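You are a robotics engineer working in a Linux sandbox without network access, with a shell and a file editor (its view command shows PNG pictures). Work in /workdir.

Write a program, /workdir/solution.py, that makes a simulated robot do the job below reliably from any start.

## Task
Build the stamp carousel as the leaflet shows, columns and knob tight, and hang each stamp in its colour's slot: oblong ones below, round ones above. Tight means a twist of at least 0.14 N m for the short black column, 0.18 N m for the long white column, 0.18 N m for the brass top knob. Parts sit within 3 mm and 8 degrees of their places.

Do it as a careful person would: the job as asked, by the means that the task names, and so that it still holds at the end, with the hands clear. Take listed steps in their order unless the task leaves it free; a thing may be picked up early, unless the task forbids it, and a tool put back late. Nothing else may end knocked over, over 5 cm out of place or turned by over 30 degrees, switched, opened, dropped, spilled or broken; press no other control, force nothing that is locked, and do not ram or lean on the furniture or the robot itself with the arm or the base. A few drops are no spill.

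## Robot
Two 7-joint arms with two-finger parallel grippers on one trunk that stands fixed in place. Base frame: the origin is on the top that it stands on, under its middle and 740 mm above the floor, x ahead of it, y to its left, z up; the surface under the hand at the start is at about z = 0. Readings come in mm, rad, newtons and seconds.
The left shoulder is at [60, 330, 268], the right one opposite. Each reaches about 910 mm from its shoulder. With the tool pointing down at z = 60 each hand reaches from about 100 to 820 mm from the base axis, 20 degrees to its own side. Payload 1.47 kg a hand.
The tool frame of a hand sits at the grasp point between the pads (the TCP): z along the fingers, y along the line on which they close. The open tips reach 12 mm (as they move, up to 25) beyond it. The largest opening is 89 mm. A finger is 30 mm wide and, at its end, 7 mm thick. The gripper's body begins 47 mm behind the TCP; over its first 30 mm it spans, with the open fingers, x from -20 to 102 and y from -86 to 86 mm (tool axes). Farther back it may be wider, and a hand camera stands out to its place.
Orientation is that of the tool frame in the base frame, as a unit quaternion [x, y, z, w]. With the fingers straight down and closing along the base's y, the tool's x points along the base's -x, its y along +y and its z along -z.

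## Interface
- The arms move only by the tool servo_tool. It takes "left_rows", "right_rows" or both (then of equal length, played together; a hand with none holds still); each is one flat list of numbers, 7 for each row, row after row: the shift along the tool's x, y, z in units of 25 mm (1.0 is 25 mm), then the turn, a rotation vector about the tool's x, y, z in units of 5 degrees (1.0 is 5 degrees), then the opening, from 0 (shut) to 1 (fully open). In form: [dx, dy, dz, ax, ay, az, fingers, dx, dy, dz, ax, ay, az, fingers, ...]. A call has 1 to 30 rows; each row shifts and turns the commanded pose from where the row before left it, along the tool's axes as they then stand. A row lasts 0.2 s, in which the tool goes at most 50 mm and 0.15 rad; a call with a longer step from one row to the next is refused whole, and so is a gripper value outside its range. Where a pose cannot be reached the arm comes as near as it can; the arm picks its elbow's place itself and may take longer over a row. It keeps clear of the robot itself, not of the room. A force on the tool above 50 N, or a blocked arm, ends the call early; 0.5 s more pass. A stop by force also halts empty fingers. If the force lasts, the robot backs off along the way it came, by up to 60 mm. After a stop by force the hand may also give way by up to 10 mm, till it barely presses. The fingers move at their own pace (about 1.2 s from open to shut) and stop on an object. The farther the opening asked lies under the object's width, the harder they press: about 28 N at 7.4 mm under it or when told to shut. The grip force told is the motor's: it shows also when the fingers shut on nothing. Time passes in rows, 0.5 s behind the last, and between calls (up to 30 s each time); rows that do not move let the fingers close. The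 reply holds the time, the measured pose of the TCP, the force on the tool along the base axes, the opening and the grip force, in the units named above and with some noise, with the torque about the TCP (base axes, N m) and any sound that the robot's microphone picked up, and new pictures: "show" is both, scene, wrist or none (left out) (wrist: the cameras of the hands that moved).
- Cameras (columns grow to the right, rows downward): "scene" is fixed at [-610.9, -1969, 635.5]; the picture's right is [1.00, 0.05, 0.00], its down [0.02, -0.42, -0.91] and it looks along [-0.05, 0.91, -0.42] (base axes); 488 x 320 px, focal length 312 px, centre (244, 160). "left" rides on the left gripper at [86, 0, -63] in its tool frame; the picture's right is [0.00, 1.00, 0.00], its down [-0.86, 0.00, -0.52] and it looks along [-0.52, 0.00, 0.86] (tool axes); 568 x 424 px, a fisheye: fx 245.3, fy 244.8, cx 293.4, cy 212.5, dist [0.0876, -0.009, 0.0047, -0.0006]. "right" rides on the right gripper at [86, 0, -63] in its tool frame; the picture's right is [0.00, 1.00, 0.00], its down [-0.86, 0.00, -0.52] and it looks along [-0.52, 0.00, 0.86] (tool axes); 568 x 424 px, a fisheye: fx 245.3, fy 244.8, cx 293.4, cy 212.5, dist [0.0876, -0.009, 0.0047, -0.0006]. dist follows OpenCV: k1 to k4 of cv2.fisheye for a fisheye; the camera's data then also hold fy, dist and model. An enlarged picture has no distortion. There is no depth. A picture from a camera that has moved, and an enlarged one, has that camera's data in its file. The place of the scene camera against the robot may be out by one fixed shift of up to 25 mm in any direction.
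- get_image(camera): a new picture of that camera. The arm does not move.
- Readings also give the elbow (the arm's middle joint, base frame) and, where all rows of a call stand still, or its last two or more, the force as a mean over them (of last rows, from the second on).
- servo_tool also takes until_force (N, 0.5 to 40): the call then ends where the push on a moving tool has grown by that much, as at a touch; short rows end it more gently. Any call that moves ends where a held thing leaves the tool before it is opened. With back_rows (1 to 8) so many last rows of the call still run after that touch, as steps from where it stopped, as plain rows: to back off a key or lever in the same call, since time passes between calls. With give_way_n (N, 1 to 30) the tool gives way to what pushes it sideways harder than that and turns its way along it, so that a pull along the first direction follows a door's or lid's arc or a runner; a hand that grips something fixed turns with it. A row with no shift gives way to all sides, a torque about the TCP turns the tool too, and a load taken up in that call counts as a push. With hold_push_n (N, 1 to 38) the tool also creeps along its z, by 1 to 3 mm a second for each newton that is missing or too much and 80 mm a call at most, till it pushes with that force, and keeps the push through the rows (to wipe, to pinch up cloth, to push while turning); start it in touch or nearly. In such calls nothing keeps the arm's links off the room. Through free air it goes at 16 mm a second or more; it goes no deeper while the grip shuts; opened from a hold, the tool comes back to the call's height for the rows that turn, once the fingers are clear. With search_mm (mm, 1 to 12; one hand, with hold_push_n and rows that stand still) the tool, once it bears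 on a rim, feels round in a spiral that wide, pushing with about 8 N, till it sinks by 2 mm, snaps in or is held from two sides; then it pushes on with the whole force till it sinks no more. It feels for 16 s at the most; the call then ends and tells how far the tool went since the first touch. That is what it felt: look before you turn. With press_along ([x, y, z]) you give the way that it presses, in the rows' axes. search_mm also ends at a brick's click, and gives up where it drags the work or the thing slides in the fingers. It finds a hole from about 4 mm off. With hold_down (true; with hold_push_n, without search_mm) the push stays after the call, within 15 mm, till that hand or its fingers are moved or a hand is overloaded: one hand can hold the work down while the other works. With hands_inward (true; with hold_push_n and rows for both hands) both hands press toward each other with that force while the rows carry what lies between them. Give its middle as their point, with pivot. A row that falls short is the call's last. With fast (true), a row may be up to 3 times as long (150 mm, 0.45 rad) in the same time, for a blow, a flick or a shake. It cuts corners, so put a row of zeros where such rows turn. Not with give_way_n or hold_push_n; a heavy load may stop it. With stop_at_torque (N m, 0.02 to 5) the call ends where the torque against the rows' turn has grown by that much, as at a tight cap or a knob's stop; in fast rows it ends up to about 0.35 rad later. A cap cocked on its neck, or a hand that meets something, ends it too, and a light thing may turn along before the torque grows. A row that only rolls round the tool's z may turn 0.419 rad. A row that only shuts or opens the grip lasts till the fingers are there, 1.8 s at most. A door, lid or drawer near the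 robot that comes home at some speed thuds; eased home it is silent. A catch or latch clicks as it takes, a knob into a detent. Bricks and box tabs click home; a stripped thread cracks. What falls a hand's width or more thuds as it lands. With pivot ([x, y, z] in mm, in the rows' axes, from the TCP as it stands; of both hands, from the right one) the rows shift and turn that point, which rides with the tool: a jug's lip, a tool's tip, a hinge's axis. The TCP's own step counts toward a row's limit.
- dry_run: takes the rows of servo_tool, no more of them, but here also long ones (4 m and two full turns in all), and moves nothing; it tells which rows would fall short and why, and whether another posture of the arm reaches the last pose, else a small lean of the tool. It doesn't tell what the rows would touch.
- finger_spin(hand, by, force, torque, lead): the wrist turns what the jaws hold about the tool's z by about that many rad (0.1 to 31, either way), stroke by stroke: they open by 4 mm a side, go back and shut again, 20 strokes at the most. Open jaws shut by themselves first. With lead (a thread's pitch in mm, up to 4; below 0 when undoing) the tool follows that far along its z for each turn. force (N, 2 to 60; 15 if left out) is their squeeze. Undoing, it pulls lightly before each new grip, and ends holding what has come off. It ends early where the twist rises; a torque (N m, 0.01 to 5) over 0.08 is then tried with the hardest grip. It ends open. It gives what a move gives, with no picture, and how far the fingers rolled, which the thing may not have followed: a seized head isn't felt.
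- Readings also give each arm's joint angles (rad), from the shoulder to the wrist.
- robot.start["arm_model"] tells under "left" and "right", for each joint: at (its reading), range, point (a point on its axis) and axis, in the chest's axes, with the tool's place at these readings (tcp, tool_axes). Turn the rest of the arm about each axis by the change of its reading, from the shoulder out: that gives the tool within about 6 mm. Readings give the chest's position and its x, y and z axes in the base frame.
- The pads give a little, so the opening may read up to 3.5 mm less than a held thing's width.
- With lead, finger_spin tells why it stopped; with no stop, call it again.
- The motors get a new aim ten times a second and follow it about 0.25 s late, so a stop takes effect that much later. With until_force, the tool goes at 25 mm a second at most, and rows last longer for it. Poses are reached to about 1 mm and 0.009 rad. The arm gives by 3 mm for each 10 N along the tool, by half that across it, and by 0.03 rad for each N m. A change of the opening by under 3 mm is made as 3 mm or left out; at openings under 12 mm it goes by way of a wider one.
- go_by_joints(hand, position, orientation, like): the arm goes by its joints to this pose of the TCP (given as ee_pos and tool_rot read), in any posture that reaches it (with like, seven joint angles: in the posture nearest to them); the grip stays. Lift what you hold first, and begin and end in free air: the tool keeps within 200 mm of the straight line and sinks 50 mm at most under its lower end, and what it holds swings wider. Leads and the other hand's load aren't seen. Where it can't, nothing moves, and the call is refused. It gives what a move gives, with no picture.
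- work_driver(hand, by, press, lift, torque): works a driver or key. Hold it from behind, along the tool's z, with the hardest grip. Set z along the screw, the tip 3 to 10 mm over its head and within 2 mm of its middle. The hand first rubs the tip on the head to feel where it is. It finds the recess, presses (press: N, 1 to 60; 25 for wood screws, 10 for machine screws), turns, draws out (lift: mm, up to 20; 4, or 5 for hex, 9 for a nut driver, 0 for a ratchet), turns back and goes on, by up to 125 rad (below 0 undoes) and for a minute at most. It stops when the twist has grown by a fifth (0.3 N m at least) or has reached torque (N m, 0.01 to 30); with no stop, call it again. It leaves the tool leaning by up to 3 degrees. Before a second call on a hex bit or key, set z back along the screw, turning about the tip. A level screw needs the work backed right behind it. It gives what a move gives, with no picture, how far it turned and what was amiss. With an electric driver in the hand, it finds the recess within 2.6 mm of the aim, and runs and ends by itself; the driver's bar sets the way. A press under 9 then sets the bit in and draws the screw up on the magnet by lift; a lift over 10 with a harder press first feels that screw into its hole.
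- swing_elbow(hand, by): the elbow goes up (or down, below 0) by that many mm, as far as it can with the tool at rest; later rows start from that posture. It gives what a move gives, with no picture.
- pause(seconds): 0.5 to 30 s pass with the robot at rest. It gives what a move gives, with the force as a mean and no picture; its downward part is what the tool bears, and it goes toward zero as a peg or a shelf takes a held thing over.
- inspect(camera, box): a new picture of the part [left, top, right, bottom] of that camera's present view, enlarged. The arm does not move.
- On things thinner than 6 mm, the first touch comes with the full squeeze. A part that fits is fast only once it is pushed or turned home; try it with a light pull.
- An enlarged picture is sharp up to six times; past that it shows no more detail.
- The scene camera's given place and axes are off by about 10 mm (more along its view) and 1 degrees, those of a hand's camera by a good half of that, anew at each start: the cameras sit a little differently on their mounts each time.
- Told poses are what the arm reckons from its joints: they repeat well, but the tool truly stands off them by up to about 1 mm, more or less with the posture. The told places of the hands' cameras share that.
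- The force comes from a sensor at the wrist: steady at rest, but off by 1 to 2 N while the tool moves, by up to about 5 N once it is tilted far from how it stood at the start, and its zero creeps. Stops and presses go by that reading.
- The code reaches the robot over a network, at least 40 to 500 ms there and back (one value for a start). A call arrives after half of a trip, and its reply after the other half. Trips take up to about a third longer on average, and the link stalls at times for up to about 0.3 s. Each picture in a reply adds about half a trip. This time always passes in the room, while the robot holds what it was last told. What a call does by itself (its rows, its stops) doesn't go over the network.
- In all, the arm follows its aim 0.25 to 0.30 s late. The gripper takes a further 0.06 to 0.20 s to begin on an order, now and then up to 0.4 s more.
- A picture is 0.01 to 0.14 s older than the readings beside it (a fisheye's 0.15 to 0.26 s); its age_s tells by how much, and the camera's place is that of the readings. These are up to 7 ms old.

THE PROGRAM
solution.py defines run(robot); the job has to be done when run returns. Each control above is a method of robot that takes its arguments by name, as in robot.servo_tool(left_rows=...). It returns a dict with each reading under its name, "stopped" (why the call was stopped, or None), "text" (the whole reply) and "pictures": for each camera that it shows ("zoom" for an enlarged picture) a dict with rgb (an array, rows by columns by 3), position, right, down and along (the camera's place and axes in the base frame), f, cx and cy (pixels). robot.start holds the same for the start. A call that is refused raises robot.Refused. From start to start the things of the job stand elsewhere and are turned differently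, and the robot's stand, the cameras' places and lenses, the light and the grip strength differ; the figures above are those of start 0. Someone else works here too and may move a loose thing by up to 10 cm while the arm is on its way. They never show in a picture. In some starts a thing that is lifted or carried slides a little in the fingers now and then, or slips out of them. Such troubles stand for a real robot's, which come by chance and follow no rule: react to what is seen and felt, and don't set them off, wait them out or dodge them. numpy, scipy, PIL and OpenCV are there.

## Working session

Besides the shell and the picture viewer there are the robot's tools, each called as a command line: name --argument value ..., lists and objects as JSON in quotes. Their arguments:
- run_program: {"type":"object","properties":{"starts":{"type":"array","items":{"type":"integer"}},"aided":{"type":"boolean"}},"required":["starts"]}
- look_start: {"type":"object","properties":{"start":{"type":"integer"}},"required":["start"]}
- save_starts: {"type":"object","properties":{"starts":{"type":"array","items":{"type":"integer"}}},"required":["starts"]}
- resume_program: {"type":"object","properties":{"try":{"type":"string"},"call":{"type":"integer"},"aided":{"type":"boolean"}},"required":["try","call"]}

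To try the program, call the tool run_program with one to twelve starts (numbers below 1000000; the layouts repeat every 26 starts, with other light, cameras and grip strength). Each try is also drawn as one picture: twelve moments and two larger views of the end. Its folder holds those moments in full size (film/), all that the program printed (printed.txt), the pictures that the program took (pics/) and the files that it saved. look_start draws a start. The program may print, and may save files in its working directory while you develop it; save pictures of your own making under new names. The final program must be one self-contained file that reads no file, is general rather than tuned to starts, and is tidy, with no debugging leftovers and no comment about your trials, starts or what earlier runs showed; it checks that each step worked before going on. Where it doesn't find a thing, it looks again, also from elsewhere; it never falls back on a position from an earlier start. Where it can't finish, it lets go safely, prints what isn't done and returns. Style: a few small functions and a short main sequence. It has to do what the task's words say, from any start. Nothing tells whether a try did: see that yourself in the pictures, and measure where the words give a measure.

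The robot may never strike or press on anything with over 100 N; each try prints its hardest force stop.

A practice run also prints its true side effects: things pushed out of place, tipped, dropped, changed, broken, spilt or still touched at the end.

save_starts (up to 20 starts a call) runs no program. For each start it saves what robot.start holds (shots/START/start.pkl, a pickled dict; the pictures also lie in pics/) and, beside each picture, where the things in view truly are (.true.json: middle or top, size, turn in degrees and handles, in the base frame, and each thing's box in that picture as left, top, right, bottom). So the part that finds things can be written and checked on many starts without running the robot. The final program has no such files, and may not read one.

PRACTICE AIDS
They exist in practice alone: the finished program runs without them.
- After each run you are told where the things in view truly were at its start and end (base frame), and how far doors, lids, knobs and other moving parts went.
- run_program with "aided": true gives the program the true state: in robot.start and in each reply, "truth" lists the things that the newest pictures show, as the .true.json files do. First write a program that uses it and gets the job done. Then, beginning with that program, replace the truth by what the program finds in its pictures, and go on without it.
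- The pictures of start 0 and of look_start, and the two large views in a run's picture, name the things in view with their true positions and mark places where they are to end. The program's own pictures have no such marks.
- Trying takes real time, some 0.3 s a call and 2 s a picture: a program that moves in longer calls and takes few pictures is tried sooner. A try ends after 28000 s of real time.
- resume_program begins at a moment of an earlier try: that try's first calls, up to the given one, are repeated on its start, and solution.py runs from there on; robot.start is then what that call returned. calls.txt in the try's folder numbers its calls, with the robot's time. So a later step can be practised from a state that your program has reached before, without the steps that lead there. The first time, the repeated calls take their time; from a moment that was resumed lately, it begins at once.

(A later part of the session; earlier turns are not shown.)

```bash
cd /workdir && cat src/25_vision.py src/30_hand.py
```

```text
# ---------------------------------------------------------------- seeing

HUES = {  # logs of red over green and of blue over both, against the table's colour; pale and full shades
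    'table': [(0, 0), (-0.04, 0.15), (0.02, -0.1)], 'wood': [(0.13, -0.22), (0.22, -0.42)],
    'red': [(0.5, -0.25), (0.95, -0.55)], 'orange': [(0.46, -0.72), (0.58, -1.2)],
    'yellow': [(0.12, -0.75), (0.18, -1.25)], 'green': [(-0.4, -0.06), (-0.75, -0.15)],
    'teal': [(-0.5, 0.35), (-1.05, 0.67)], 'blue': [(-0.17, 0.6), (-0.42, 1.0)],
    'purple': [(0.22, 0.35), (0.43, 0.62)]}
BITS = {name: 1 << k for k, name in enumerate([*HUES, 'black', 'grey', 'white', 'steel', 'not grey'])}
BITS['paper'], BITS['wood or paper'] = BITS['table'] | BITS['white'], BITS['wood'] | BITS['white']


def hues(rgb):
    red, green, blue = np.moveaxis(np.log(rgb + 0.06), -1, 0)
    return red - green, blue - (red + green) / 2, np.maximum(np.maximum(red, green), blue) - 0.06


def name_colours(rgb):
    """For each pixel, the bits of the colours that it may have; the picture is given in units of the table's colour."""
    warm, cool, light = hues(cv2.GaussianBlur(rgb, (0, 0), 0.7))
    codes = np.array([BITS[name] for name, shades in HUES.items() for _ in shades], np.uint16)
    bits = codes[np.argmin([(warm - a) ** 2 + (cool - b) ** 2 for shades in HUES.values() for a, b in shades], 0)]
    cool = cool - 0.08 * light
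    bare = ((np.abs(warm) < 0.05) & (np.abs(cool) < 0.035) & (light > -0.8)).astype(np.float32)
    light = light - cv2.blur(light * bare, (91, 91)) / (cv2.blur(bare, (91, 91)) + 0.05)
    plain = bits == BITS['table']
    bits[plain] = 0
    for name, rule in dict(table=(cool < 0.05) & (light > -0.9), black=(light - 1.5 * cool < -0.66) & (light < -0.35),
                           grey=(cool > 0.075) & (light > -0.7), steel=(cool > 0.04) | (light < -0.5),
                           white=(light + 7 * cool > 0.36) & (light > -0.35)).items():
        bits[plain & rule] |= BITS[name]
    bits[bits & BITS['grey'] == 0] |= BITS['not grey']
    return bits


class View:
    """A picture of a hand's camera."""

    def __init__(self, hand, picture):
        self.hand, self.picture = hand, picture
        self.told_axes = np.array([picture['right'], picture['down'], picture['along']], float)
        self.focal, self.centre = np.array([[picture['f'], picture['fy']], [picture['cx'], picture['cy']]])
        self.rgb, self.robot = picture['rgb'], Solids(hand.screens())
        pixels = np.mgrid[4:self.rgb.shape[1]:8, 4:self.rgb.shape[0]:8].reshape(2, -1).T
        pixels = pixels[self.shows_table(pixels, hand.cell.screens())]
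        if len(pixels) > 60:
            samples = self.rgb[pixels[:, 1], pixels[:, 0]].astype(float)
            samples = samples[samples.max(1) > 0.6 * np.percentile(samples.max(1), 80)]
            warm, cool, _ = hues(samples / 120)
            typical = np.argsort(cool)[len(cool) // 6:len(cool) // 3]
            alike = np.hypot(warm - np.median(warm[typical]), cool - np.median(cool[typical]))
            hand.table_colour = np.median(samples[alike <= max(0.05, alike.min())], 0).astype(np.float32)
        self.table_colour = hand.table_colour
        self.bits = name_colours(self.rgb / self.table_colour)

    @property
    def eye(self):
        return self.picture['position'] - self.hand.bias + self.hand.mount[:3] @ self.told_axes

    @property
    def axes(self):
        return cv2.Rodrigues(self.hand.mount[3:])[0] @ self.told_axes

    def bend(self, angle):
        (a, b, c, d), square = self.picture['dist'], angle ** 2
        return 1 + square * (a + square * (b + square * (c + square * d)))

    def project(self, points):
        local = (points - self.eye) @ self.axes.T
        off = np.hypot(local[..., :1], local[..., 1:2]) + 1e-9
        angle = np.minimum(np.arctan2(off, local[..., 2:]), 1.7)
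        return local[..., :2] * (angle * self.bend(angle) / off) * self.focal + self.centre

    def on_plane(self, pixels, height):
        flat = (pixels - self.centre) / self.focal
        angle = off = np.hypot(flat[:, :1], flat[:, 1:]) + 1e-9
        for _ in range(8):
            angle = off / self.bend(angle)
        rays = np.c_[flat / off * np.sin(angle), np.cos(angle)] @ self.axes
        return self.eye + rays * (height - self.eye[2]) / np.minimum(rays[:, 2:], -1e-3)

    def framed(self, pixels):
        """Whether pixels lie within the picture and the lens's circle."""
        height, width = self.rgb.shape[:2]
        u, v = pixels[..., 0], pixels[..., 1]
        return ((u > 3) & (u < width - 4) & (v > 3) & (v < height - 4)
                & (np.hypot(u - self.centre[0], v - self.centre[1]) < 0.48 * width))

    def shows(self, points, screens):
        seen = self.framed(self.project(points))
        for solids in (self.robot, screens):
            if seen.any():
                seen[seen] = ~solids.hide(points[seen], self.eye).any(0)
        return seen

    def shows_table(self, pixels, screens):
        points = self.on_plane(pixels, 0.5)
        clear = self.hand.cell.on_table(points)
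        clear[clear] = self.shows(points[clear], screens)
        return clear

    def index(self, pixels):
        u, v = np.moveaxis(np.rint(pixels).astype(int), -1, 0)
        return v.clip(0, self.rgb.shape[0] - 1), u.clip(0, self.rgb.shape[1] - 1)

    def has(self, pixels, colour):
        return self.bits[self.index(pixels)] & BITS[colour] > 0

    def outline(self, corners):
        """Points on the outline of a convex body, their pixels and the outward normals there."""
        middle, eye = corners.mean(0), self.eye
        local = (corners - eye) @ frame(middle - eye, self.axes[1] + 0.01)
        flat = local[:, :2] / np.maximum(local[:, 2:], 1)
        hull = cv2.convexHull(np.float32(1000 * flat), returnPoints=False)[:, 0]
        hull = np.r_[hull, hull[0]]
        run = np.r_[0, np.cumsum(np.linalg.norm(np.diff(self.project(corners[hull]), axis=0), axis=1))]
        count = int(np.clip(run[-1] / 4, 12, 90))
        at = (np.arange(count) + np.array([[0.5], [0.4], [0.6]])) / count * run[-1]
        points = np.stack([np.interp(at, run, corners[hull, k]) for k in range(3)], 2)
        pixels, before, after = self.project(points)
        normals = unit((after - before)[:, ::-1] * [1, -1])
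        normals *= np.sign(((pixels - self.project(middle)) * normals).sum(1, keepdims=True))
        return points[0], pixels, normals

    def edges(self, pixels, normals, colour, reach):
        """How far along each normal the edge of that colour lies, and how well it looks the part."""
        steps = np.arange(-2 * reach - 4, 2 * reach + 5) / 2
        lines = np.float32(pixels[:, None] + steps[:, None] * normals[:, None])
        shades = cv2.remap(self.rgb, lines[..., 0], lines[..., 1], cv2.INTER_CUBIC).astype(float)
        slope = np.linalg.norm(shades[:, 4:] - shades[:, :-4], axis=2)
        match = self.has(lines, colour)
        inside, outside = match[:, :-8] | match[:, 1:-7], ~match[:, 8:]
        before, here, after = slope[:, 1:-3], slope[:, 2:-2], slope[:, 3:-1]
        contrast = here / (shades[:, 4:-4].sum(2) / 3 + 25) * (here >= before) * (here >= after)
        merit = np.sqrt(contrast) * (0.35 + inside) * (0.7 + outside) * np.exp(-0.7 * (steps[4:-4] / reach) ** 2)
        best = np.arange(len(pixels)), merit.argmax(1)
        shift = (before - after)[best] / ((before - 2 * here + after)[best] - 1e-6)
        return (steps[4:-4][best[1]] + shift.clip(-2, 2) / 4,
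                (contrast[best] > 0.06) * (0.4 + 0.6 * inside[best]) * (0.6 + 0.4 * outside[best]))


class Trace:
    """The edges that a view shows near the outline of a thing in a supposed pose."""

    def __init__(self, view, thing, pose, screens, reach):
        kind, bodies, found = thing.kind, thing.kind.parts + thing.kind.labels, []
        own = Solids(thing.solids(pose, bodies))
        self.view, self.scale = view, view.picture['f'] / np.linalg.norm(pose @ kind.main.middle - view.eye)
        for index, part in enumerate(bodies + kind.marks + kind.notches):
            points, pixels, normals = view.outline(pose @ part.corners)
            seen = view.shows(points, screens) & ~own.hide(points, view.eye)[np.arange(len(bodies)) != index].any(0)
            off, merit = view.edges(pixels, normals, part.colour, int(np.clip(reach * self.scale, 2, 14)))
            found.append(np.c_[pose.inverse() @ points, normals, pixels + off[:, None] * normals, merit,
                               np.full(len(off), -1 if part in kind.marks else index)][seen])
        found = np.vstack(found)
        self.points, self.normals, self.pixels = found[:, :3], found[:, 3:5], found[:, 5:7]
        self.merit, self.part = found[:, 7], found[:, 8]

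    def misses(self, pose):
        return ((self.view.project(pose @ self.points) - self.pixels) * self.normals).sum(1)

    def agreement(self, pose):
        return self.merit * np.exp(-(self.misses(pose) / (1.1 + 0.7 * self.scale)) ** 2)


def fit(views, thing, pose, screens, freedom, axes=np.eye(3), reaches=(5, 3, 1.5)):
    """Moves a thing's pose, by about the given freedom along and round the axes, till its outline meets the edges.
    Returns the pose and the share of the outline that is borne out."""
    pivot, state = Pose(pose @ thing.kind.main.middle, axes), np.zeros(6)
    local = pivot.inverse() @ pose
    hidden = thing.kind.labels and all(view.shows(pose @ thing.kind.parts[0].probes, screens).mean() < 0.3 for view in views)
    if thing.kind.turns == 1 or hidden:  # the turn about its own axis does not show
        freedom = freedom * np.r_[1, 1, 1, np.abs(pose.axis @ axes) < 0.7]

    def moved(x):
        return pivot.nudged((x * freedom)[:3], (x * freedom)[3:]) @ local

    for reach in reaches:
        traces = [Trace(view, thing, moved(state), screens, reach) for view in views]
        weight = np.concatenate([trace.merit for trace in traces])
        if weight.sum() < 6:
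            return pose, 0.0
        for _ in range(4):
            trials = [np.concatenate([trace.misses(trial) for trace in traces])
                      for trial in map(moved, state + 1e-3 * np.eye(7, 6, -1))]
            slopes = (np.array(trials[1:]) - trials[0]) / 1e-3
            pull = slopes * weight / (1 + (trials[0] / (0.3 * reach + 0.3)) ** 2)
            state = state - np.linalg.solve(pull @ slopes.T + np.eye(6), pull @ trials[0] + state)
    pose = moved(state)
    agreement = np.concatenate([trace.agreement(pose) for trace in traces])
    part = np.concatenate([trace.part for trace in traces])
    shares = [agreement[part == k].mean() for k in thing.kind.telling if (part == k).sum() > 4]
    return pose, (agreement.mean() + min(shares, default=0)) / 2 * min(1, len(part) / 25)


def likeness(view, kind, origins, axes):
    """For many poses at once, how much of a thing's inside has the right colour."""
    score, weight = 0, 0
    for part in kind.parts + kind.marks:
        probes = part.probes[::1 if part in kind.parts else 8]
        pixels = view.project(origins[..., None, :] + probes @ np.swapaxes(axes, -1, -2))
        shaded, credit = ('table', 0.7 if kind.faint else 0.4) if part.colour == 'white' else (kind.main.colour, 0.4)
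        match = np.maximum(view.has(pixels, part.colour), credit * view.has(pixels, shaded))
        share = 0.3 if min(part.half) < 4.5 and part is not kind.main else 1
        score, weight = score + share * np.where(view.framed(pixels), match, 0.5).mean(-1), weight + share
    return score / weight


def standing_out(view, kind, origins, axes):
    """For many poses at once, how well the sides of a thing's parts stand out from what is behind them."""
    score = 0
    for part, side in product(kind.parts, (1, -1)):
        spine = part.middle + np.outer([-0.7, 0, 0.7], part.half[-1] * Z)
        spine = origins[..., None, :] + spine @ np.swapaxes(axes, -1, -2)
        across = side * unit(np.cross(axes[..., None, :, 2], spine - view.eye))
        inner, outer = (view.project(spine + (part.half[0] + step) * across) for step in (-3.5, 3.5))
        shades = [view.rgb[view.index(pixels)].astype(np.float32) for pixels in (inner, outer)]
        contrast = np.abs(shades[0] - shades[1]).sum(-1) / (shades[0].sum(-1) + 75)
        score = score + (contrast.clip(0, 0.2) * view.has(inner, part.colour)).mean(-1)
    return score


def headings(kind, rest):
    """The axes of a thing that rests that way, for each way that it may face."""
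    return np.array([turn(Z, bearing(way)) @ rest.R for way in circle(kind.turns if rest.axis[2] > 0.9 else 24)])


def guesses(view, kind, cue, rest, screens):
    """The likeliest poses, each with its score, for a thing resting that way where the colour of its cue shows."""
    middle, step = rest @ cue.middle, np.clip(cue.half[0] / 8, 3.5, 7)
    pixels = np.argwhere(view.bits[::2, ::2] & BITS[cue.colour])[:, ::-1] * 2
    spots, first = np.unique(np.rint(view.on_plane(pixels, middle[2])[:, :2] / step) @ [1, 1j], return_index=True)
    spots = np.c_[spots.real * step, spots.imag * step, np.full(len(spots), middle[2])]
    spots = spots[view.shows_table(pixels[first], screens) & (np.linalg.norm(spots - view.eye, axis=1) < 750)]
    if len(spots) == 0:
        return []
    rings = np.multiply.outer([0.65 * cue.half[0], cue.half[0] + 12], circle(8))
    pixels = view.project(spots[:, None, None] + rings)
    inside, outside = np.where(view.framed(pixels), view.has(pixels, cue.colour), 0.6).mean(2).T
    order = np.argsort(outside - 2 * inside)
    order = order[((inside > 0.55) & (outside < 0.7))[order]][:150]
    spots, spill = spots[order], (outside[order, None] - 0.25).clip(0)
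    axes = headings(kind, rest)
    origins = spots[:, None] - axes @ cue.middle
    scores, best = likeness(view, kind, origins, axes) - spill / 2, []
    while len(best) < 3 and scores.max(initial=0) > 0.55:
        spot, way = np.unravel_index(scores.argmax(), scores.shape)
        near = np.linalg.norm(spots - spots[spot], axis=1) < 1.5 * cue.half[0] + 8
        middle = np.average(origins[near, way], 0, np.exp(40 * scores[near, way]))
        best.append((scores[spot, way], Pose(middle, axes[way])))
        scores[near] = 0
    return best


# ---------------------------------------------------------------- the hands

SWEEP = np.array([600, 600, 350, 450, 250, 300, 110])  # mm that a hand may travel for a radian of each joint
BERTH = 13  # the room that the robot asks for round its links
LEEWAY = 18  # extra room between the links and the furniture, as the elbow picks its own place
STILL = np.zeros(3), np.zeros(3)


def shortest_path(costs, free):
    """The cheapest chain of nodes from node 0 to node 1 whose legs are all free, or None."""
    while True:
        path, before = [1], dijkstra(costs, indices=0, return_predecessors=True)[1]
        if before[1] < 0:
            return None
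        while path[0]:
            path.insert(0, before[path[0]])
        blocked = next((leg for leg in zip(path, path[1:]) if not free(*leg)), None)
        if blocked is None:
            return path
        costs[blocked] = np.inf


class Hand:
    """One arm with its gripper and camera."""

    def __init__(self, cell, name):
        self.cell, self.name = cell, name
        self.arm = Kinematics(cell.reply['arm_model'][name], np.array(cell.reply['chest position']))
        self.side = np.sign(self.arm.shoulder[1])
        self.bias = np.zeros(3)  # by which this arm's readings differ from the first one's
        self.mount = np.zeros(6)  # by how much the camera sits shifted and turned
        self.table_colour = np.float32([150, 140, 115])
        self.aim, self.opening = self.pose, self.width
        self.load, self.hold = None, None  # the thing held, and its pose in the tool frame
        self.misfits = 0  # how often the load, held as it is, would not go into its place
        self.rest = None  # the posture in which it waits
        self.goal, self.barred = self.q, []  # the posture last gone to, and those that have led nowhere

    def read(self, what):
        return np.array(self.cell.reply[f'{self.name}_{what}'], float)

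    @property
    def pose(self):
        return Pose(self.read('ee_pos') - self.bias, Rotation.from_quat(self.read('tool_rot')).as_matrix())

    @property
    def q(self):
        return self.read('joint angles')

    @property
    def width(self):
        return float(self.read('grip_width'))

    @property
    def other(self):
        return next(hand for hand in self.cell.hands if hand is not self)

    def end_balls(self):
        balls = hand_balls(round(self.width))
        return np.vstack([balls, placed(self.hold, self.load.kind.balls)]) if self.load else balls

    def balls(self):
        tool, near, far = self.arm.body(self.q)
        return np.vstack([near, far, placed(tool, self.end_balls())])

    def berth(self, q=None, end=None):
        """The balls that the other arm has to keep out of."""
        tool, near, far = self.arm.body(self.q if q is None else q)
        end = placed(tool, self.end_balls() if end is None else end)
        return np.vstack([near + [0, 0, 0, BERTH], far + [0, 0, 0, BERTH + 7], end])

    def screens(self):
        """The parts of the robot that may stand in this hand's pictures, as solids."""
        tool, half, tip = self.pose, self.width / 2, fingertip(self.width)
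        gripper = [(tool.nudged([0, side * (half + out), tip - back]), size) for side in (1, -1)
                   for out, back, size in [(4, 5, (16, 4, 6)), (7.5, 30, (16, 7.5, 21)), (23, 62, (18, 19, 14))]]
        gripper.append((tool.nudged([0, 0, -66]), (24, 50, 20)))
        balls = np.vstack([self.arm.body(self.q)[1], self.other.balls()])
        return gripper + [(Pose(ball[:3]), (ball[3], ball[3])) for ball in balls if 12 < ball[3] > ball[2] - tool.p[2] - 60]

    def look(self):
        self.cell.call('pause', seconds=0.5)
        return View(self, self.cell.call('get_image', camera=self.name)['pictures'][self.name])

    def gap(self, q, solids, end, rival):
        """The room that a posture leaves to the solids, the arm itself and the balls round the other arm."""
        tool, near, far = self.arm.body(q)
        links, end = np.vstack([near[-4:], far]), placed(tool, end)
        return min(solids.gap(np.vstack([links + [0, 0, 0, LEEWAY], end])).min(),
                   ball_gap(np.vstack([links, end]), rival), ball_gap(np.vstack([far[-5:], end]), near) - BERTH)

    def strain(self, q):
        """By how much a posture falls short of the room that the elbow needs in a straight move."""
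        elbow = self.arm.body(q)[2][:5]
        return max(0, 8 - self.cell.solids().gap(elbow).min(), 300 * (0.03 - self.arm.slack(q)))

    def reach(self, poses, solids, end, margin, rival=None):
        """A posture at the first pose from which the others can be gone through with that margin, or None."""
        if any(solids.gap(placed(pose, end)).min() < margin for pose in poses[::-1]):
            return None
        rival = self.other.berth(self.other.rest) if rival is None else rival
        failed = [q for q in self.barred if alike(self.arm.chain(q)[0], poses[0])]
        for first in self.arm.postures(poses[0]) if len(failed) < 2 else ():
            if any(np.abs(first - q).max() < 0.3 for q in failed):
                continue
            q = first
            for pose in poses:
                before, q = q, self.arm.solve(pose, q)
                if (not self.arm.allows(q) or self.arm.slack(q) < min(0.12, 0.02 * margin)
                        or np.abs(q - before).max() > 2 or self.gap(q, solids, end, rival) < margin):
                    break
            else:
                return first
        return None

    def route(self, goal, margin):
        """Postures that lead to the goal by straight moves of the joints, or None; near its ends the margin shrinks."""
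        solids, end, rival, start = self.cell.solids(), self.end_balls(), self.other.berth(), self.q
        slack = [min(margin, self.gap(q, solids, end, rival) - 1.5) for q in (start, goal)]
        nodes = []
        for share in (0, 0.5, 1):
            q = start + share * (goal - start)
            nodes += [q + lift * np.array([0, -1, 0, 0, 0, np.cos(q[4]), 0]) for lift in (0.15, 0.4)]
            tool = self.arm.chain(q)[0]
            facing = bearing(tool.p - self.arm.shoulder)
            nodes += [self.arm.solve(tool + lift * Z, q) for lift in (60, 160)]
            nodes += [self.arm.folded(facing, roll, lean) for roll in {start[6], goal[6], q[6]} for lean in (0.75, 1)]

        def usable(q):
            return (self.arm.allows(q) and self.arm.ahead(q) > 85 and self.arm.chain(q)[0].p[2] > 120
                    and self.gap(q, solids, end, rival) > margin)

        nodes = [start, goal, *filter(usable, nodes)]

        @lru_cache(None)
        def free(i, j):
            count = int(np.abs(nodes[j] - nodes[i]) @ SWEEP / 25) + 3
            way, steps = np.linspace(nodes[i], nodes[j], count), np.arange(count)
            tips = np.array([self.arm.chain(q)[0].p for q in way])
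            if tips[:, 2].min() < min(tips[0, 2], tips[-1, 2]) - 35:
                return False
            rise = (steps - count / 6).clip(0)
            first, last = slack[0] if i == 0 else margin, slack[1] if j == 1 else margin
            need = np.minimum(first + rise, last + rise[::-1]).clip(None, margin)
            return all(self.gap(way[k], solids, end, rival) >= need[k] for k in sorted(steps[1:-1], key=lambda k: k % 5))

        for _ in range(6):
            costs = cdist(nodes, nodes, 'chebyshev') + 0.8
            path = shortest_path(costs, free)
            if path:
                return [nodes[k] for k in path[1:]]
            tries = [nodes[k] + RANDOM.normal(0, [0.3, 0.3, 0.3, 0.3, 0.2, 0.3, 0.8]) for k in (0, 1, -1) * 15]
            nodes += [q for q in tries if usable(q)][:12]
        return None

    def swing(self, q, pose=None, splits=3):
        """Goes straight to a posture, in halves if need be."""
        start, pose = self.q, pose or self.arm.chain(q)[0]
        strays = np.linalg.norm(self.arm.chain((start + q) / 2)[0].p - (self.pose.p + pose.p) / 2) > 120
        reply = None if strays else self.cell.call(
            'go_by_joints', hand=self.name, position=(pose.p + self.bias).tolist(), like=q.tolist(),
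            orientation=Rotation.from_matrix(pose.R).as_quat().tolist())
        if reply:
            self.aim = self.pose if reply['stopped'] else pose
            self.feel()
            if reply['stopped']:
                raise Trouble(reply['stopped'])
            if np.abs(self.q - q).max() > 0.9:
                raise NoWay(f'the {self.name} arm has taken another posture')
        elif splits:
            self.swing((start + q) / 2, None, splits - 1)
            self.swing(q, pose, splits - 1)
        else:
            raise NoWay(f'the {self.name} arm finds no way')

    def travel(self, goal, pose=None):
        """Goes to a posture, and to the pose meant by it, round everything that is known."""
        self.goal = goal
        try:
            route = self.route(goal, 18) or self.route(goal, 9)
            if not route:
                raise NoWay(f'there is no free way for the {self.name} arm')
            for q in route[:-1]:
                self.swing(q)
            self.swing(goal, pose)
        except NoWay:
            self.barred.append(goal)
            raise

    def park(self):
        if np.abs(self.q - self.rest).max() > 0.3:
            self.travel(self.rest)

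    def rows(self, rows, **options):
        """Plays rows of (shift in mm, turn in rad) along the tool's axes; tells whether they were cut short."""
        flat = [float(v) for shift, spin in rows
                for v in (*np.divide(shift, 25), *np.degrees(spin) / 5, min(1, self.opening / FULL_OPENING))]
        reply = self.cell.call('servo_tool', **{self.name + '_rows': flat}, **options)
        for shift, spin in rows:
            self.aim = self.aim.nudged(shift, spin)
        beyond = not reply or 'out of reach' in reply['text']
        if beyond and options:
            self.barred.append(self.goal)
        short = beyond or bool(reply['stopped'])
        if short or options.keys() - {'until_force'}:
            self.aim = self.pose
        self.feel()
        return short

    def slide(self, target, speed=150, **options):
        """Moves the tool on a straight line; tells whether it was stopped on the way."""
        start, q = self.aim, self.arm.solve(target, self.q)
        if q is not None and self.strain(q) > self.strain(self.q) + 0.5:
            raise NoWay(f'there is no room for the {self.name} elbow')
        shift, spin = target.p - start.p, rotvec(start.R.T @ target.R)
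        count = int(max(np.linalg.norm(shift) / (0.2 * speed), np.linalg.norm(spin) / 0.1)) + 1
        rows = [((start.R @ from_rotvec(spin * k / count)).T @ shift / count, spin / count) for k in range(count)]
        return any(self.rows(rows[k:k + 30], **options) for k in range(0, count, 30))

    def withdraw(self, distance):
        """Draws the hand back along its fingers, or else straight up."""
        for target in (self.aim.nudged([0, 0, -distance]), self.aim + distance * Z):
            with suppress(NoWay):
                return self.slide(target)

    def grip(self, opening):
        self.opening = opening
        self.rows([STILL])

    def feel(self):
        """Notices when the load has slipped out of the fingers."""
        if self.load and self.width < 14:
            thing, self.load = self.load, None
            thing.last_seen = self.pose @ self.hold
            raise Trouble(f'the {thing.name} slipped out of the fingers')

    def close_on(self, thing, pose, width, excess=3):
        """Shuts the fingers on a thing, which they centre and square up between them."""
        self.grip(0)
        if not width - 5 < self.width < width + excess:
            raise Trouble(f'the fingers did not close well on the {thing.name}')
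        hold, level = self.pose.inverse() @ pose, thing.kind.tips * Z
        self.load = thing
        self.hold = Pose(hold @ level * [1, 0, 1], frame(hold.axis * [1, 0, 1], hold.R[:, 0])).nudged(-level)
        thing.pose, thing.last_seen, self.misfits = None, pose, 0

    def give_up_load(self):
        thing, self.load = self.load, None
        thing.pose = thing.last_seen = self.pose @ self.hold
```

```bash
cd /workdir && cat src/40_cell.py src/50_find.py
```

```text
# ---------------------------------------------------------------- the workplace

NEAR, FAR = np.array([[-360, -572], [428, 592]])  # the table's corners, from where the base is put out
MAST = [(Pose([-45, 0, 400], turn(Y, -0.1)), (30, 400)), (Pose([0, 0, 30]), (52, 32))]
LEAFLET_LEAN = turn(Y, 0.35)


def furniture(middle, leaflet):
    """The table, the walls behind and to its left, the cabinet to its right and the leaflet's stand, as solids.
    As long as the leaflet has not been found, a wider stretch is kept free for it."""
    foot, width = (middle + 200 * X, 290) if leaflet is None else (leaflet, 213)
    return [(Pose(middle + [0, 0, -515]), (2000, 2000, 500)),
            (Pose(middle + [FAR[0] + 500, 0, 0]), (500, 2000, 2000)),
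            (Pose(middle + [0, FAR[1] + 493, 0]), (2000, 500, 2000)),
            (Pose(middle + [490, NEAR[1] - 515, 0]), (500, 500, 2000)),
            (Pose(foot, LEAFLET_LEAN).nudged([37, 0, 142]), (40, width, 142))]


class Cell:
    """The robot, and what it knows of the things round it."""

    def __init__(self, robot):
        self.robot, self.reply = robot, robot.start
        self.hands = [Hand(self, 'left'), Hand(self, 'right')]
        self.middle, self.leaflet = None, None  # of the table, and of the leaflet's lower edge
        self.base = Thing('base', BASE)
        self.things = [self.base, *job_list(self.base)]
        self.shaken = False  # whether the carousel may have been moved
        self.doubted = False  # whether the last glance at it suggested so
        self.wound = 0.0  # how its uppermost disc was turned when the last thread was tightened
        self.kept_clear = []  # solids in which nothing is to be put down for now
        self.verdicts = {}  # what has been worked out about holds since the robot last moved

    def call(self, control, **arguments):
        """The robot's reply, or None if it refuses."""
        try:
            reply = getattr(self.robot, control)(**arguments)
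        except self.robot.Refused:
            return None
        if 'left_ee_pos' in reply:
            self.reply, self.verdicts = reply, {}
        return reply

    def fixed(self, *without):
        items = [] if self.middle is None else furniture(self.middle, self.leaflet)
        items += MAST + [(Pose(hand.arm.shoulder * [1, 1, 0]), (65, 12)) for hand in self.hands]
        return items + [item for thing in self.things if thing.pose and thing not in without for item in thing.solids()]

    def solids(self, *without):
        """What the arms have to keep clear of."""
        return Solids(self.fixed(*without))

    def screens(self, *without):
        """What may block a camera's view."""
        return Solids(self.fixed(*without) + [item for hand in self.hands if hand.load not in (None, *without)
                                              for item in hand.load.solids(hand.pose @ hand.hold)])

    def has_room(self, thing, pose):
        return self.solids().gap(placed(pose, thing.kind.balls)).min() > -6

    def on_table(self, points):
        if self.middle is None:
            return (np.abs(points[:, :2] - [250, 0]) < 350).all(1)
        spots = (points - self.middle)[:, :2]
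        return ((spots > NEAR + 8) & (spots < FAR - 8)).all(1)

    def nearest_hands(self, point):
        return sorted(self.hands, key=lambda hand: apart(hand.arm.shoulder, point))

    def carrier(self):
        return next((hand for hand in self.hands if hand.load), None)

    def lost(self):
        return [thing for thing in self.things if not thing.pose and all(hand.load is not thing for hand in self.hands)]

    def loose(self):
        return [thing for thing in self.things if thing.pose and not thing.seated]

    def carousel(self):
        return [thing for thing in self.things if thing.seated or thing.pose and thing.mounted]

    def plates(self):
        return [thing for thing in self.carousel() if thing.kind.is_plate]

    def move_carousel(self, part, pose):
        """Takes a part's new pose: the whole carousel shifts with it, and what rests on a disc turns with it."""
        change, shift = pose @ part.pose.inverse(), pose.p - part.pose.p
        for thing in self.carousel():
            thing.pose = change @ thing.pose if part.keyed and thing.rests_on(part) else thing.pose + shift


# ---------------------------------------------------------------- finding things

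SURE, LIKELY, SEEN = 0.5, 0.35, 0.3  # shares of a thing's outline that the pictures bear out
SLOT_PLAY = 2.4  # how far short of its slot's end a stamp may hang
# How far a pose may be out, in mm along and rad round three axes.
ROUGHLY = np.array([20, 20, 12, 0, 0, 0])
ON_TABLE = np.array([6, 6, 0, 0, 0, 0.3])
ANYHOW = np.array([6, 6, 6, 0.2, 0.2, 0.2])
IN_HAND = np.array([2, 0.15, 2, 0.005, 0.075, 0.04])
IN_SLOT = np.array([4, 1.5, 0.5, 0, 0, 0.2])
ON_STUD = np.array([2, 2, 0, 0, 0, 0.08])
ON_THREAD = np.array([0.7, 0.7, 3, 0.01, 0.01, 0])
MOUNT_SPREAD = np.array([6, 6, 8, 0.012, 0.012, 0.012])


def base_in(cell, view):
    """The base's pose in a view of an uncorrected camera, with the quality of that find."""
    best, screens = (0, None), cell.screens(cell.base)
    for _, guess in guesses(view, BASE, BASE.main, Pose(), screens):
        pose, quality = fit([view], cell.base, guess, screens, ROUGHLY, reaches=(14, 10, 6, 3))
        around = view.project(pose @ (90 * circle(24)))
        quality *= (view.has(around, 'table') & view.framed(around)).mean()
        best = best_of([best, (quality, pose)])
    return best


def find_base(cell):
    """Folds the arms up, which is safe in an unknown room, and rolls the hands till one of them sees the base."""
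    senses = [np.sign(hand.q[6]) for hand in cell.hands]
    for roll, (hand, sense) in product((2.5, 1.25, 0, -1.25, -2.5), zip(cell.hands, senses)):
        facing = bearing(hand.pose.p - hand.arm.shoulder)
        if hand.side > 0:
            facing = max(facing, 0.1)  # keeps the elbow off the left wall
        hand.travel(hand.arm.folded(facing, sense * roll, lean=0.7))
        quality, pose = base_in(cell, hand.look())
        if quality > 0.4:
            cell.middle = pose.p * [1, 1, 0]
            cell.base.pose = Pose(cell.middle)
            return
    raise Trouble('the base is nowhere to be seen')


def choose_rest(cell, hand):
    """The folded posture that is swung as far from the other arm as it can be without passing a narrow spot."""
    postures = [hand.arm.folded(hand.side * angle) for angle in np.linspace(-0.5, 0.6, 12)]
    room = [min(35, hand.gap(q, cell.solids(), hand_balls(60), hand.other.berth())) for q in postures]
    roomy = np.flatnonzero(np.array(room) == max(room))
    hand.rest = postures[next(k for k in roomy if k + 1 not in roomy)]


def tour(cell, hand, stops):
    """Takes a picture at each stop, from the first of its poses that can be reached."""
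    views = []
    for poses in stops:
        for pose in poses:
            q = hand.reach([pose], cell.solids(), hand.end_balls(), 25)
            if q is not None and cell.on_table(pose.p[None]):
                with suppress(NoWay):
                    hand.travel(q, pose)
                    views.append(hand.look())
                    break
    return views


def overview(hand, shift=0.0):
    """Stops from which a hand sees its side of the table, looking this way and that along an arc."""
    foot, arc = hand.arm.shoulder * [1, 1, 0], [(1.3, -1), (0.35, -1), (-0.45, -1), (-0.95, 1), (-0.25, 1), (0.7, 1)]
    return [[Pose(foot + radius * heading(hand.side * (angle + shift)) + 300 * Z,
                  down(hand.side * (angle + shift + way * np.pi / 2))) for radius in (360, 300, 240)]
            for angle, way in arc]


def round_about(hand, point, heights):
    """Stops from which a hand sees a point from all sides."""
    away = bearing(point - hand.arm.shoulder)
    return [[Pose(point * [1, 1, 0] + shift * heading(away) + (height + abs(shift) / 3) * Z,
                  down(away + hand.side * (k + 0.5 - len(heights) / 2) * 2 * np.pi / len(heights)))
             for shift in (0, 50, -50, 110, -110, -200)] for k, height in enumerate(heights)]


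def round_carousel(cell, hand):
    """Stops from which a hand sees the carousel from the side, and the table under it."""
    return [[Pose(cell.base.pose.p + 170 * way + 170 * Z, down(bearing(way) + angle)) for angle in (0, 0.5, -0.5)]
            for way in circle(5)]


def calibrate(cell, hand, views):
    """Corrects a hand's camera by where it sees the base from many sides; returns the base's place by this arm."""
    screens, state = cell.screens(cell.base), np.zeros(8)
    finds = [(view, *base_in(cell, view)) for view in views]
    finds = [(view, pose) for view, quality, pose in finds if quality > 0.3 and apart(pose.p, cell.base.pose.p) < 45]
    if len(finds) < 3:
        raise Trouble(f'the {hand.name} camera does not see the base')

    def misses(x):
        hand.mount = x[:6] * MOUNT_SPREAD
        pose = cell.base.pose + [*x[6:], 0]
        return np.concatenate([trace.merit * trace.misses(pose) for trace in traces] + [0.5 * x[:6]])

    for reach in (3, 2, 1.5):
        traces = [Trace(view, cell.base, pose, screens, reach) for view, pose in finds]
        state = least_squares(misses, state, loss='cauchy', f_scale=0.2 * reach, diff_step=1e-4).x
        misses(state)
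        finds = [(view, cell.base.pose + [*state[6:], 0]) for view, _ in finds]
    return finds[0][1]


def find_leaflet(cell, views):
    """The middle of the leaflet's lower edge: where its rim has white paper inside and something else outside."""
    rim = np.array([(0, y, 0) for y in range(-200, 201, 50)] + list(product([0], (-210, 210), range(20, 150, 25))))
    inward = np.where(rim[:, 2:] > 0, -np.sign(rim[:, 1:2]) * Y, Z)
    feet, scores = cell.middle + np.mgrid[170:260:3, -200:201:3, 0:1].reshape(3, -1).T, 0
    for view, side in product(views, (1, -1)):
        pixels = view.project(feet[:, None] + (rim + 6 * side * inward) @ LEAFLET_LEAN.T)
        scores = scores + side * (view.has(pixels, 'white') & view.framed(pixels)).sum(1)
    return feet[np.argmax(scores)] if scores.max() > 30 else None


def showing(views, thing, pose, screens):
    """The views that show a thing in that pose, the nearest first."""
    probes = pose @ thing.kind.main.probes
    views = [view for view in views if view.shows(probes, screens).mean() > 0.6]
    return sorted(views, key=lambda view: np.linalg.norm(view.eye - pose.p))[:4]


def colour_score(views, thing, pose):
    """How well the views bear out a thing's colours. On the table, white has to end at a white thing's outline."""
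    body, scores = thing.kind.parts[0], [likeness(view, thing.kind, pose.p, pose.R) for view in views]
    for k, view in enumerate(views if body.colour == 'white' and pose.p[2] < 50 else ()):
        _, pixels, normals = view.outline(pose @ body.corners)
        around = pixels + 5 * normals
        scores[k] *= min(1, 1.2 - (view.has(around, 'grey') & view.framed(around)).mean())
    return np.mean(scores or 0)


def settle(views, thing, guess, screens, level=True):
    """Refines a guess at a thing at rest; returns how well the views bear it out, and the pose."""
    views, freedom = showing(views, thing, guess, screens), (ON_TABLE, np.eye(3)) if level else (ANYHOW, guess.R)
    if len(views) < (1 if level else 2):
        return 0, guess
    pose, quality = fit(views, thing, guess, screens, *freedom, reaches=(9, 5, 3, 1.5))
    return quality * colour_score(views, thing, pose), pose


def spun(thing, pose, angle):
    middle = pose @ thing.kind.main.middle
    return upright(middle, angle) @ (pose - middle)


def best_of(finds):
    return max(finds, key=lambda find: find[0])


def candidates(views, thing, rest, screens):
    """The likeliest poses of a thing that rests that way, each with its rating."""
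    seeds = sorted([(np.linalg.norm(view.eye - pose.p) / 2000 - score, pose)
                    for view, cue in product(views, thing.kind.cues)
                    for score, pose in guesses(view, thing.kind, cue, rest, screens)], key=lambda seed: seed[0])
    distinct = []
    for _, pose in seeds:
        if not any(apart(other.p, pose.p) < 12 and other.axis @ pose.axis > 0.9 for other in distinct):
            distinct.append(pose)
    scores, finds = [colour_score(showing(views, thing, pose, screens), thing, pose) for pose in distinct[:60]], []
    for k in np.argsort(scores)[::-1][:12]:
        if scores[k] > 0.45 and (len(finds) < 4 or max(rating for rating, _ in finds) < SURE):
            finds.append(settle(views, thing, distinct[k], screens))
    finds += [settle(views, thing, spun(thing, pose, np.pi), screens)
              for rating, pose in finds if rating > 0.25 and pose.axis[2] < 0.9]
    if finds and 0.2 < best_of(finds)[0] < 0.62:
        pose = best_of(finds)[1]
        nearby = [pose + 7 * way for way in circle(6)] + [spun(thing, pose, angle) for angle in (0.3, -0.3)]
        finds += [settle(views, thing, guess, screens) for guess in nearby]
    return finds


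def strays(cell, views, thing, screens):
    """The likeliest poses, each with its rating, of a thing that has landed on a plate of the carousel or its rim."""
    views = [view for view in views if apart(view.eye, cell.base.pose.p) < 290]
    grid, middle, finds = np.mgrid[-120:121:5, -120:121:5, 0:1].reshape(3, -1).T, thing.kind.height / 2 * Z, []
    for plate, rest in product(cell.plates(), thing.kind.rests) if len(views) > 2 else ():
        spots = plate.pose @ (grid + plate.kind.parts[1].corners[0] * Z + (rest @ middle) * Z)
        spots = spots[(np.linalg.norm(grid, axis=1) < plate.kind.radius + 25)]
        spots, axes = spots[screens.gap(np.c_[spots, np.full(len(spots), 5)]) > 0], headings(thing.kind, rest)
        origins = spots[:, None] - axes @ middle
        scores = sum(standing_out(view, thing.kind, origins, axes) for view in views)
        for _ in range(3):
            spot, way = np.unravel_index(scores.argmax(), scores.shape)
            guess = Pose(origins[spot, way], axes[way])
            finds += [settle(views, thing, guess, screens, level) for level in (True, False)]
            scores[np.linalg.norm(spots - spots[spot], axis=1) < 12] = 0
    return finds


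def read_label(views, thing, screens):
    """Turns an oblong stamp's pose half round if the views show its label on the other side."""
    for view in views if thing.kind.labels else ():
        side = np.sign((view.eye - thing.pose.p) @ thing.pose.R[:, 0])
        face = thing.pose @ np.array([(10 * side, y, z) for y in np.linspace(-13, 13, 9) for z in (5.5, 8, 10.5)])
        pixels = view.project(face)
        size = np.linalg.norm(pixels[12] - pixels[14]) * min(1, np.linalg.norm(pixels[1] - pixels[-2]) / 10)
        if view.shows(face, screens).all() and abs((view.eye - thing.pose.p) @ thing.pose.R[:, 0]) > 30:
            thing.label += side * (0.6 - view.has(pixels, 'wood').mean()) * np.clip(size - 1, 0, 4)
    if thing.label < 0:
        thing.pose, thing.label = thing.pose @ upright([0, 0, 0], np.pi), -thing.label


def find_label(cell, thing):
    """Looks at an oblong stamp from all sides, to see which of them bears the label."""
    hand = cell.nearest_hands(thing.pose.p)[0]
    hand.other.park()
    read_label(tour(cell, hand, round_about(hand, thing.pose.p, [130] * 4)), thing, cell.screens(thing))
    thing.label = max(thing.label, 1)


def search(cell, views, lowest):
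    """Looks for the lost things in the views, giving each place to the thing that suits it best.
    Returns all finds as (rating, thing, pose), the best first."""
    finds = []
    for thorough in (False, True):
        screens = cell.screens()
        for thing in cell.lost():
            found = [find for rest in thing.kind.rests[:None if thorough else 1]
                     for find in candidates(views, thing, rest, screens)]
            found += strays(cell, views, thing, screens) if thorough and thing.last_seen else []
            finds += [(rating, thing, pose) for rating, pose in found
                      if sum(apart(pose.p, spot) < 20 for spot in thing.not_at) < 2]
        finds.sort(key=lambda find: -find[0] - 0.1 * find[1].kind.rests_as_usual(find[2]))
        for rating, thing, pose in finds:
            good = rating > (lowest if thorough or thing.kind.is_plate else 0.6)
            if good and not thing.pose and cell.has_room(thing, pose):
                thing.pose, thing.label = pose, 0
                read_label(views, thing, cell.screens(thing))
    return finds


def survey(cell):
    """Finds the base, corrects both cameras by it and finds the loose things."""
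    find_base(cell)
    views, places = [], []
    for hand in cell.hands:
        choose_rest(cell, hand)
    for hand in cell.hands:
        hand.other.park()
        own = tour(cell, hand, overview(hand) + round_about(hand, cell.middle, (60, 170, 60, 170)))
        places.append(calibrate(cell, hand, own))
        views += own
    cell.base.pose, cell.middle = places[0], places[0].p
    cell.hands[1].bias = places[1].p - places[0].p
    cell.leaflet = find_leaflet(cell, views)
    search(cell, views, LIKELY)


def locate(cell, thing):
    """Looks for a lost thing: round where it was last, then round the carousel, then all over the table.
    A doubtful find is looked at from close by."""
    near, shift, views, tried = (thing.last_seen or cell.base.pose).p, RANDOM.uniform(-0.25, 0.25), [], []
    first, second = cell.nearest_hands(near)

    def look_from(hand, stops, lowest):
        hand.other.park()
        views.extend(tour(cell, hand, stops))
        finds = [] if find_on_carousel(cell, views, thing, 0.45) else search(cell, views, lowest)
        return [pose.p for rating, other, pose in finds if other is thing and rating > 0.24 and not thing.pose
                and cell.has_room(thing, pose) and all(apart(pose.p, spot) > 30 for spot in tried)]

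    for hand, stops in [(first, round_about(first, near, [max(170, near[2] + 130)] * 4)),
                        (first, round_carousel(cell, first)),
                        (first, overview(first, shift)), (second, overview(second, shift))]:
        for spot in look_from(hand, stops, SURE)[:1]:
            tried.append(spot)
            closest = cell.nearest_hands(spot)[0]
            look_from(closest, round_about(closest, spot, [spot[2] + 130] * 4), LIKELY)
        if thing.pose:
            return
    if not find_on_carousel(cell, views, thing):
        thing.sought, thing.not_at = True, []
        raise Trouble(f'the {thing.name} is nowhere to be seen')


def find_carousel(cell):
    """Rises clear of wherever the carousel may now be and measures its base or its discs; returns the views."""
    plates = cell.plates()
    part, cell.shaken = plates[-1], True
    height = max(thing.pose.p[2] + thing.kind.height for thing in cell.carousel()) + 120
    for hand in cell.hands:
        with suppress(NoWay):
            hand.slide(hand.aim + max(0, height - hand.aim.p[2]) * Z)
    hand = next(hand for hand in cell.nearest_hands(part.pose.p) if not hand.load)
    hand.other.park()
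    views = tour(cell, hand, round_about(hand, part.pose.p, [height] * 4))
    screens = cell.screens(*cell.carousel())
    finds = [settle(views, part, part.pose, screens), *candidates(views, part, Pose(part.pose.p * Z), screens)]
    rating, pose = best_of(finds)
    if rating < 0.2:
        if not part.seated:
            lose(part)
        raise Trouble(f'the {part.name} is nowhere to be seen')
    cell.move_carousel(part, pose)
    for disc in plates[1:]:
        pose, quality = fit(views, disc, disc.pose, cell.screens(disc), ON_STUD, reaches=(9, 5, 3, 1.5))
        if quality > SEEN:
            cell.move_carousel(disc, pose)
    cell.shaken = False
    return views


# ---------------------------------------------------------------- checking by sight

def missing(cell, views, thing):
    """Whether the views show the spot where a thing should be, but not its colour."""
    main, screens = thing.kind.main, cell.screens(thing)
    probes = thing.pose @ main.probes
    hits = np.concatenate([view.has(view.project(probes), main.colour)[view.shows(probes, screens)] for view in views])
    return len(hits) > 15 and hits.mean() < 0.2


def lose(thing):
    thing.pose, thing.last_seen, thing.seated = None, thing.pose, False


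def review(cell, view):
    """Follows up those loose things that the view shows to have been moved."""
    gone = [thing for thing in cell.loose() if apart(thing.pose.p, view.eye) < 300 and missing(cell, [view], thing)]
    for thing in gone:
        lose(thing)
    if gone:
        search(cell, [view], SURE)
    for thing in gone:
        thing.pose = thing.pose or thing.last_seen


def check_target(cell, view, thing, limit):
    """Corrects the pose of the thing about to be taken, and calls the pick off if it is not as it was."""
    before = thing.pose
    thing.pose, quality = fit([view], thing, before, cell.screens(thing), ON_TABLE)
    thing.label = min(thing.label, 1)
    read_label([view], thing, cell.screens(thing))
    if quality < SEEN:
        thing.pose = before
        thing.not_at.append(before.p)
        lose(thing)
        search(cell, [view], SURE)
    if quality < SEEN or apart(thing.pose.p, before.p) > limit or thing.pose.R[:, 0] @ before.R[:, 0] < 0.95:
        raise Trouble(f'the {thing.name} is not where it was')


def check_hold(cell, view, hand):
    """Corrects the hold; that of a small thing only sideways and round its axis, unless it has plainly slid or swung."""
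    thing, tool, before, screens = hand.load, hand.pose, hand.pose @ hand.hold, cell.screens(hand.load)
    pads, finds = tool.nudged([0, 0, fingertip(hand.width) - 11]), []
    freedom = IN_HAND * [1, 1, 1, 1, 1, abs(hand.hold.axis[2]) > 0.7]
    for slide, swing in product((0, 6), (0, 0.13, -0.13, 0.27, -0.27, 0.4, -0.4)):
        guess = pads.nudged(slide * Z, swing * Y) @ pads.inverse() @ before
        pose, quality = fit([view], thing, guess, screens, freedom, tool.R, (2.5, 1.5, 1.5))
        unseen = Solids(thing.solids(pose)[:1]).hide(pose @ thing.kind.parts[-1].probes, view.eye).mean()
        finds.append((quality * (1 - slide / 75 - 0.3 * abs(swing)) * (1 - 0.4 * unseen), pose))
    quality, pose = best_of(finds)
    if quality > SEEN:
        hold, waist, ends = tool.inverse() @ pose, thing.kind.tips / 2 * Z, np.outer([0, thing.kind.height], Z)
        across_view = np.cross(pose @ ends - before @ ends, unit(before @ ends - view.eye))
        plain = thing.kind.is_plate or np.linalg.norm(across_view, axis=1).max() > 2.5
        turned = hand.hold @ upright([0, 0, 0], (before.inverse() @ pose).yaw)
        hand.hold = hold if plain else turned + Y * (hold @ waist - turned @ waist)


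def check_carousel(cell, view, part):
    """Has the carousel measured anew if it does not seem to be where it was; the hand hides too much of it here."""
    quality = fit([view], part, part.pose, cell.screens(part), ON_STUD, reaches=(1.5,))[1]
    cell.shaken = cell.doubted = quality < LIKELY and not cell.doubted
    if cell.shaken:
        raise Trouble(f'the {part.name} does not seem to be where it was')


def find_on_carousel(cell, views, thing, lowest=SEEN):
    """Looks for a thing that was let go at its place, and notes whether it sits right. Tells whether it is there."""
    if not (thing.last_seen and thing.support.seated) or apart(thing.last_seen.p, thing.place.p) > 40:
        return False
    place, freedom = thing.place, IN_SLOT if thing.hangs else ON_THREAD if thing.twist else ON_STUD
    spot = [*(thing.last_seen if thing.hangs else place).p[:2], place.p[2]]
    turns = [upright(spot, thing.last_seen.yaw + bearing(way)) for way in circle(72 if thing.kind.is_plate else 1)]
    tries = {turns[0], max(turns, key=lambda pose: colour_score(views, thing, pose))}
    pose, quality = max([fit(views, thing, guess, cell.screens(thing), freedom, place.R) for guess in tries],
                        key=lambda find: find[1])
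    if quality < lowest:
        return False
    if freedom is ON_STUD:
        cell.move_carousel(cell.base, cell.base.pose + (pose.p - place.p))
    off = thing.place.inverse() @ pose
    home = off.p[0] < SLOT_PLAY and (np.abs(off.p) < [4, 4, 3]).all() if thing.hangs else np.linalg.norm(off.p) < 3
    thing.seated = thing.tight and home and thing.faces_right(pose)
    thing.pose = upright(thing.place.p if thing.seated else pose.p, pose.yaw)
    return True
```

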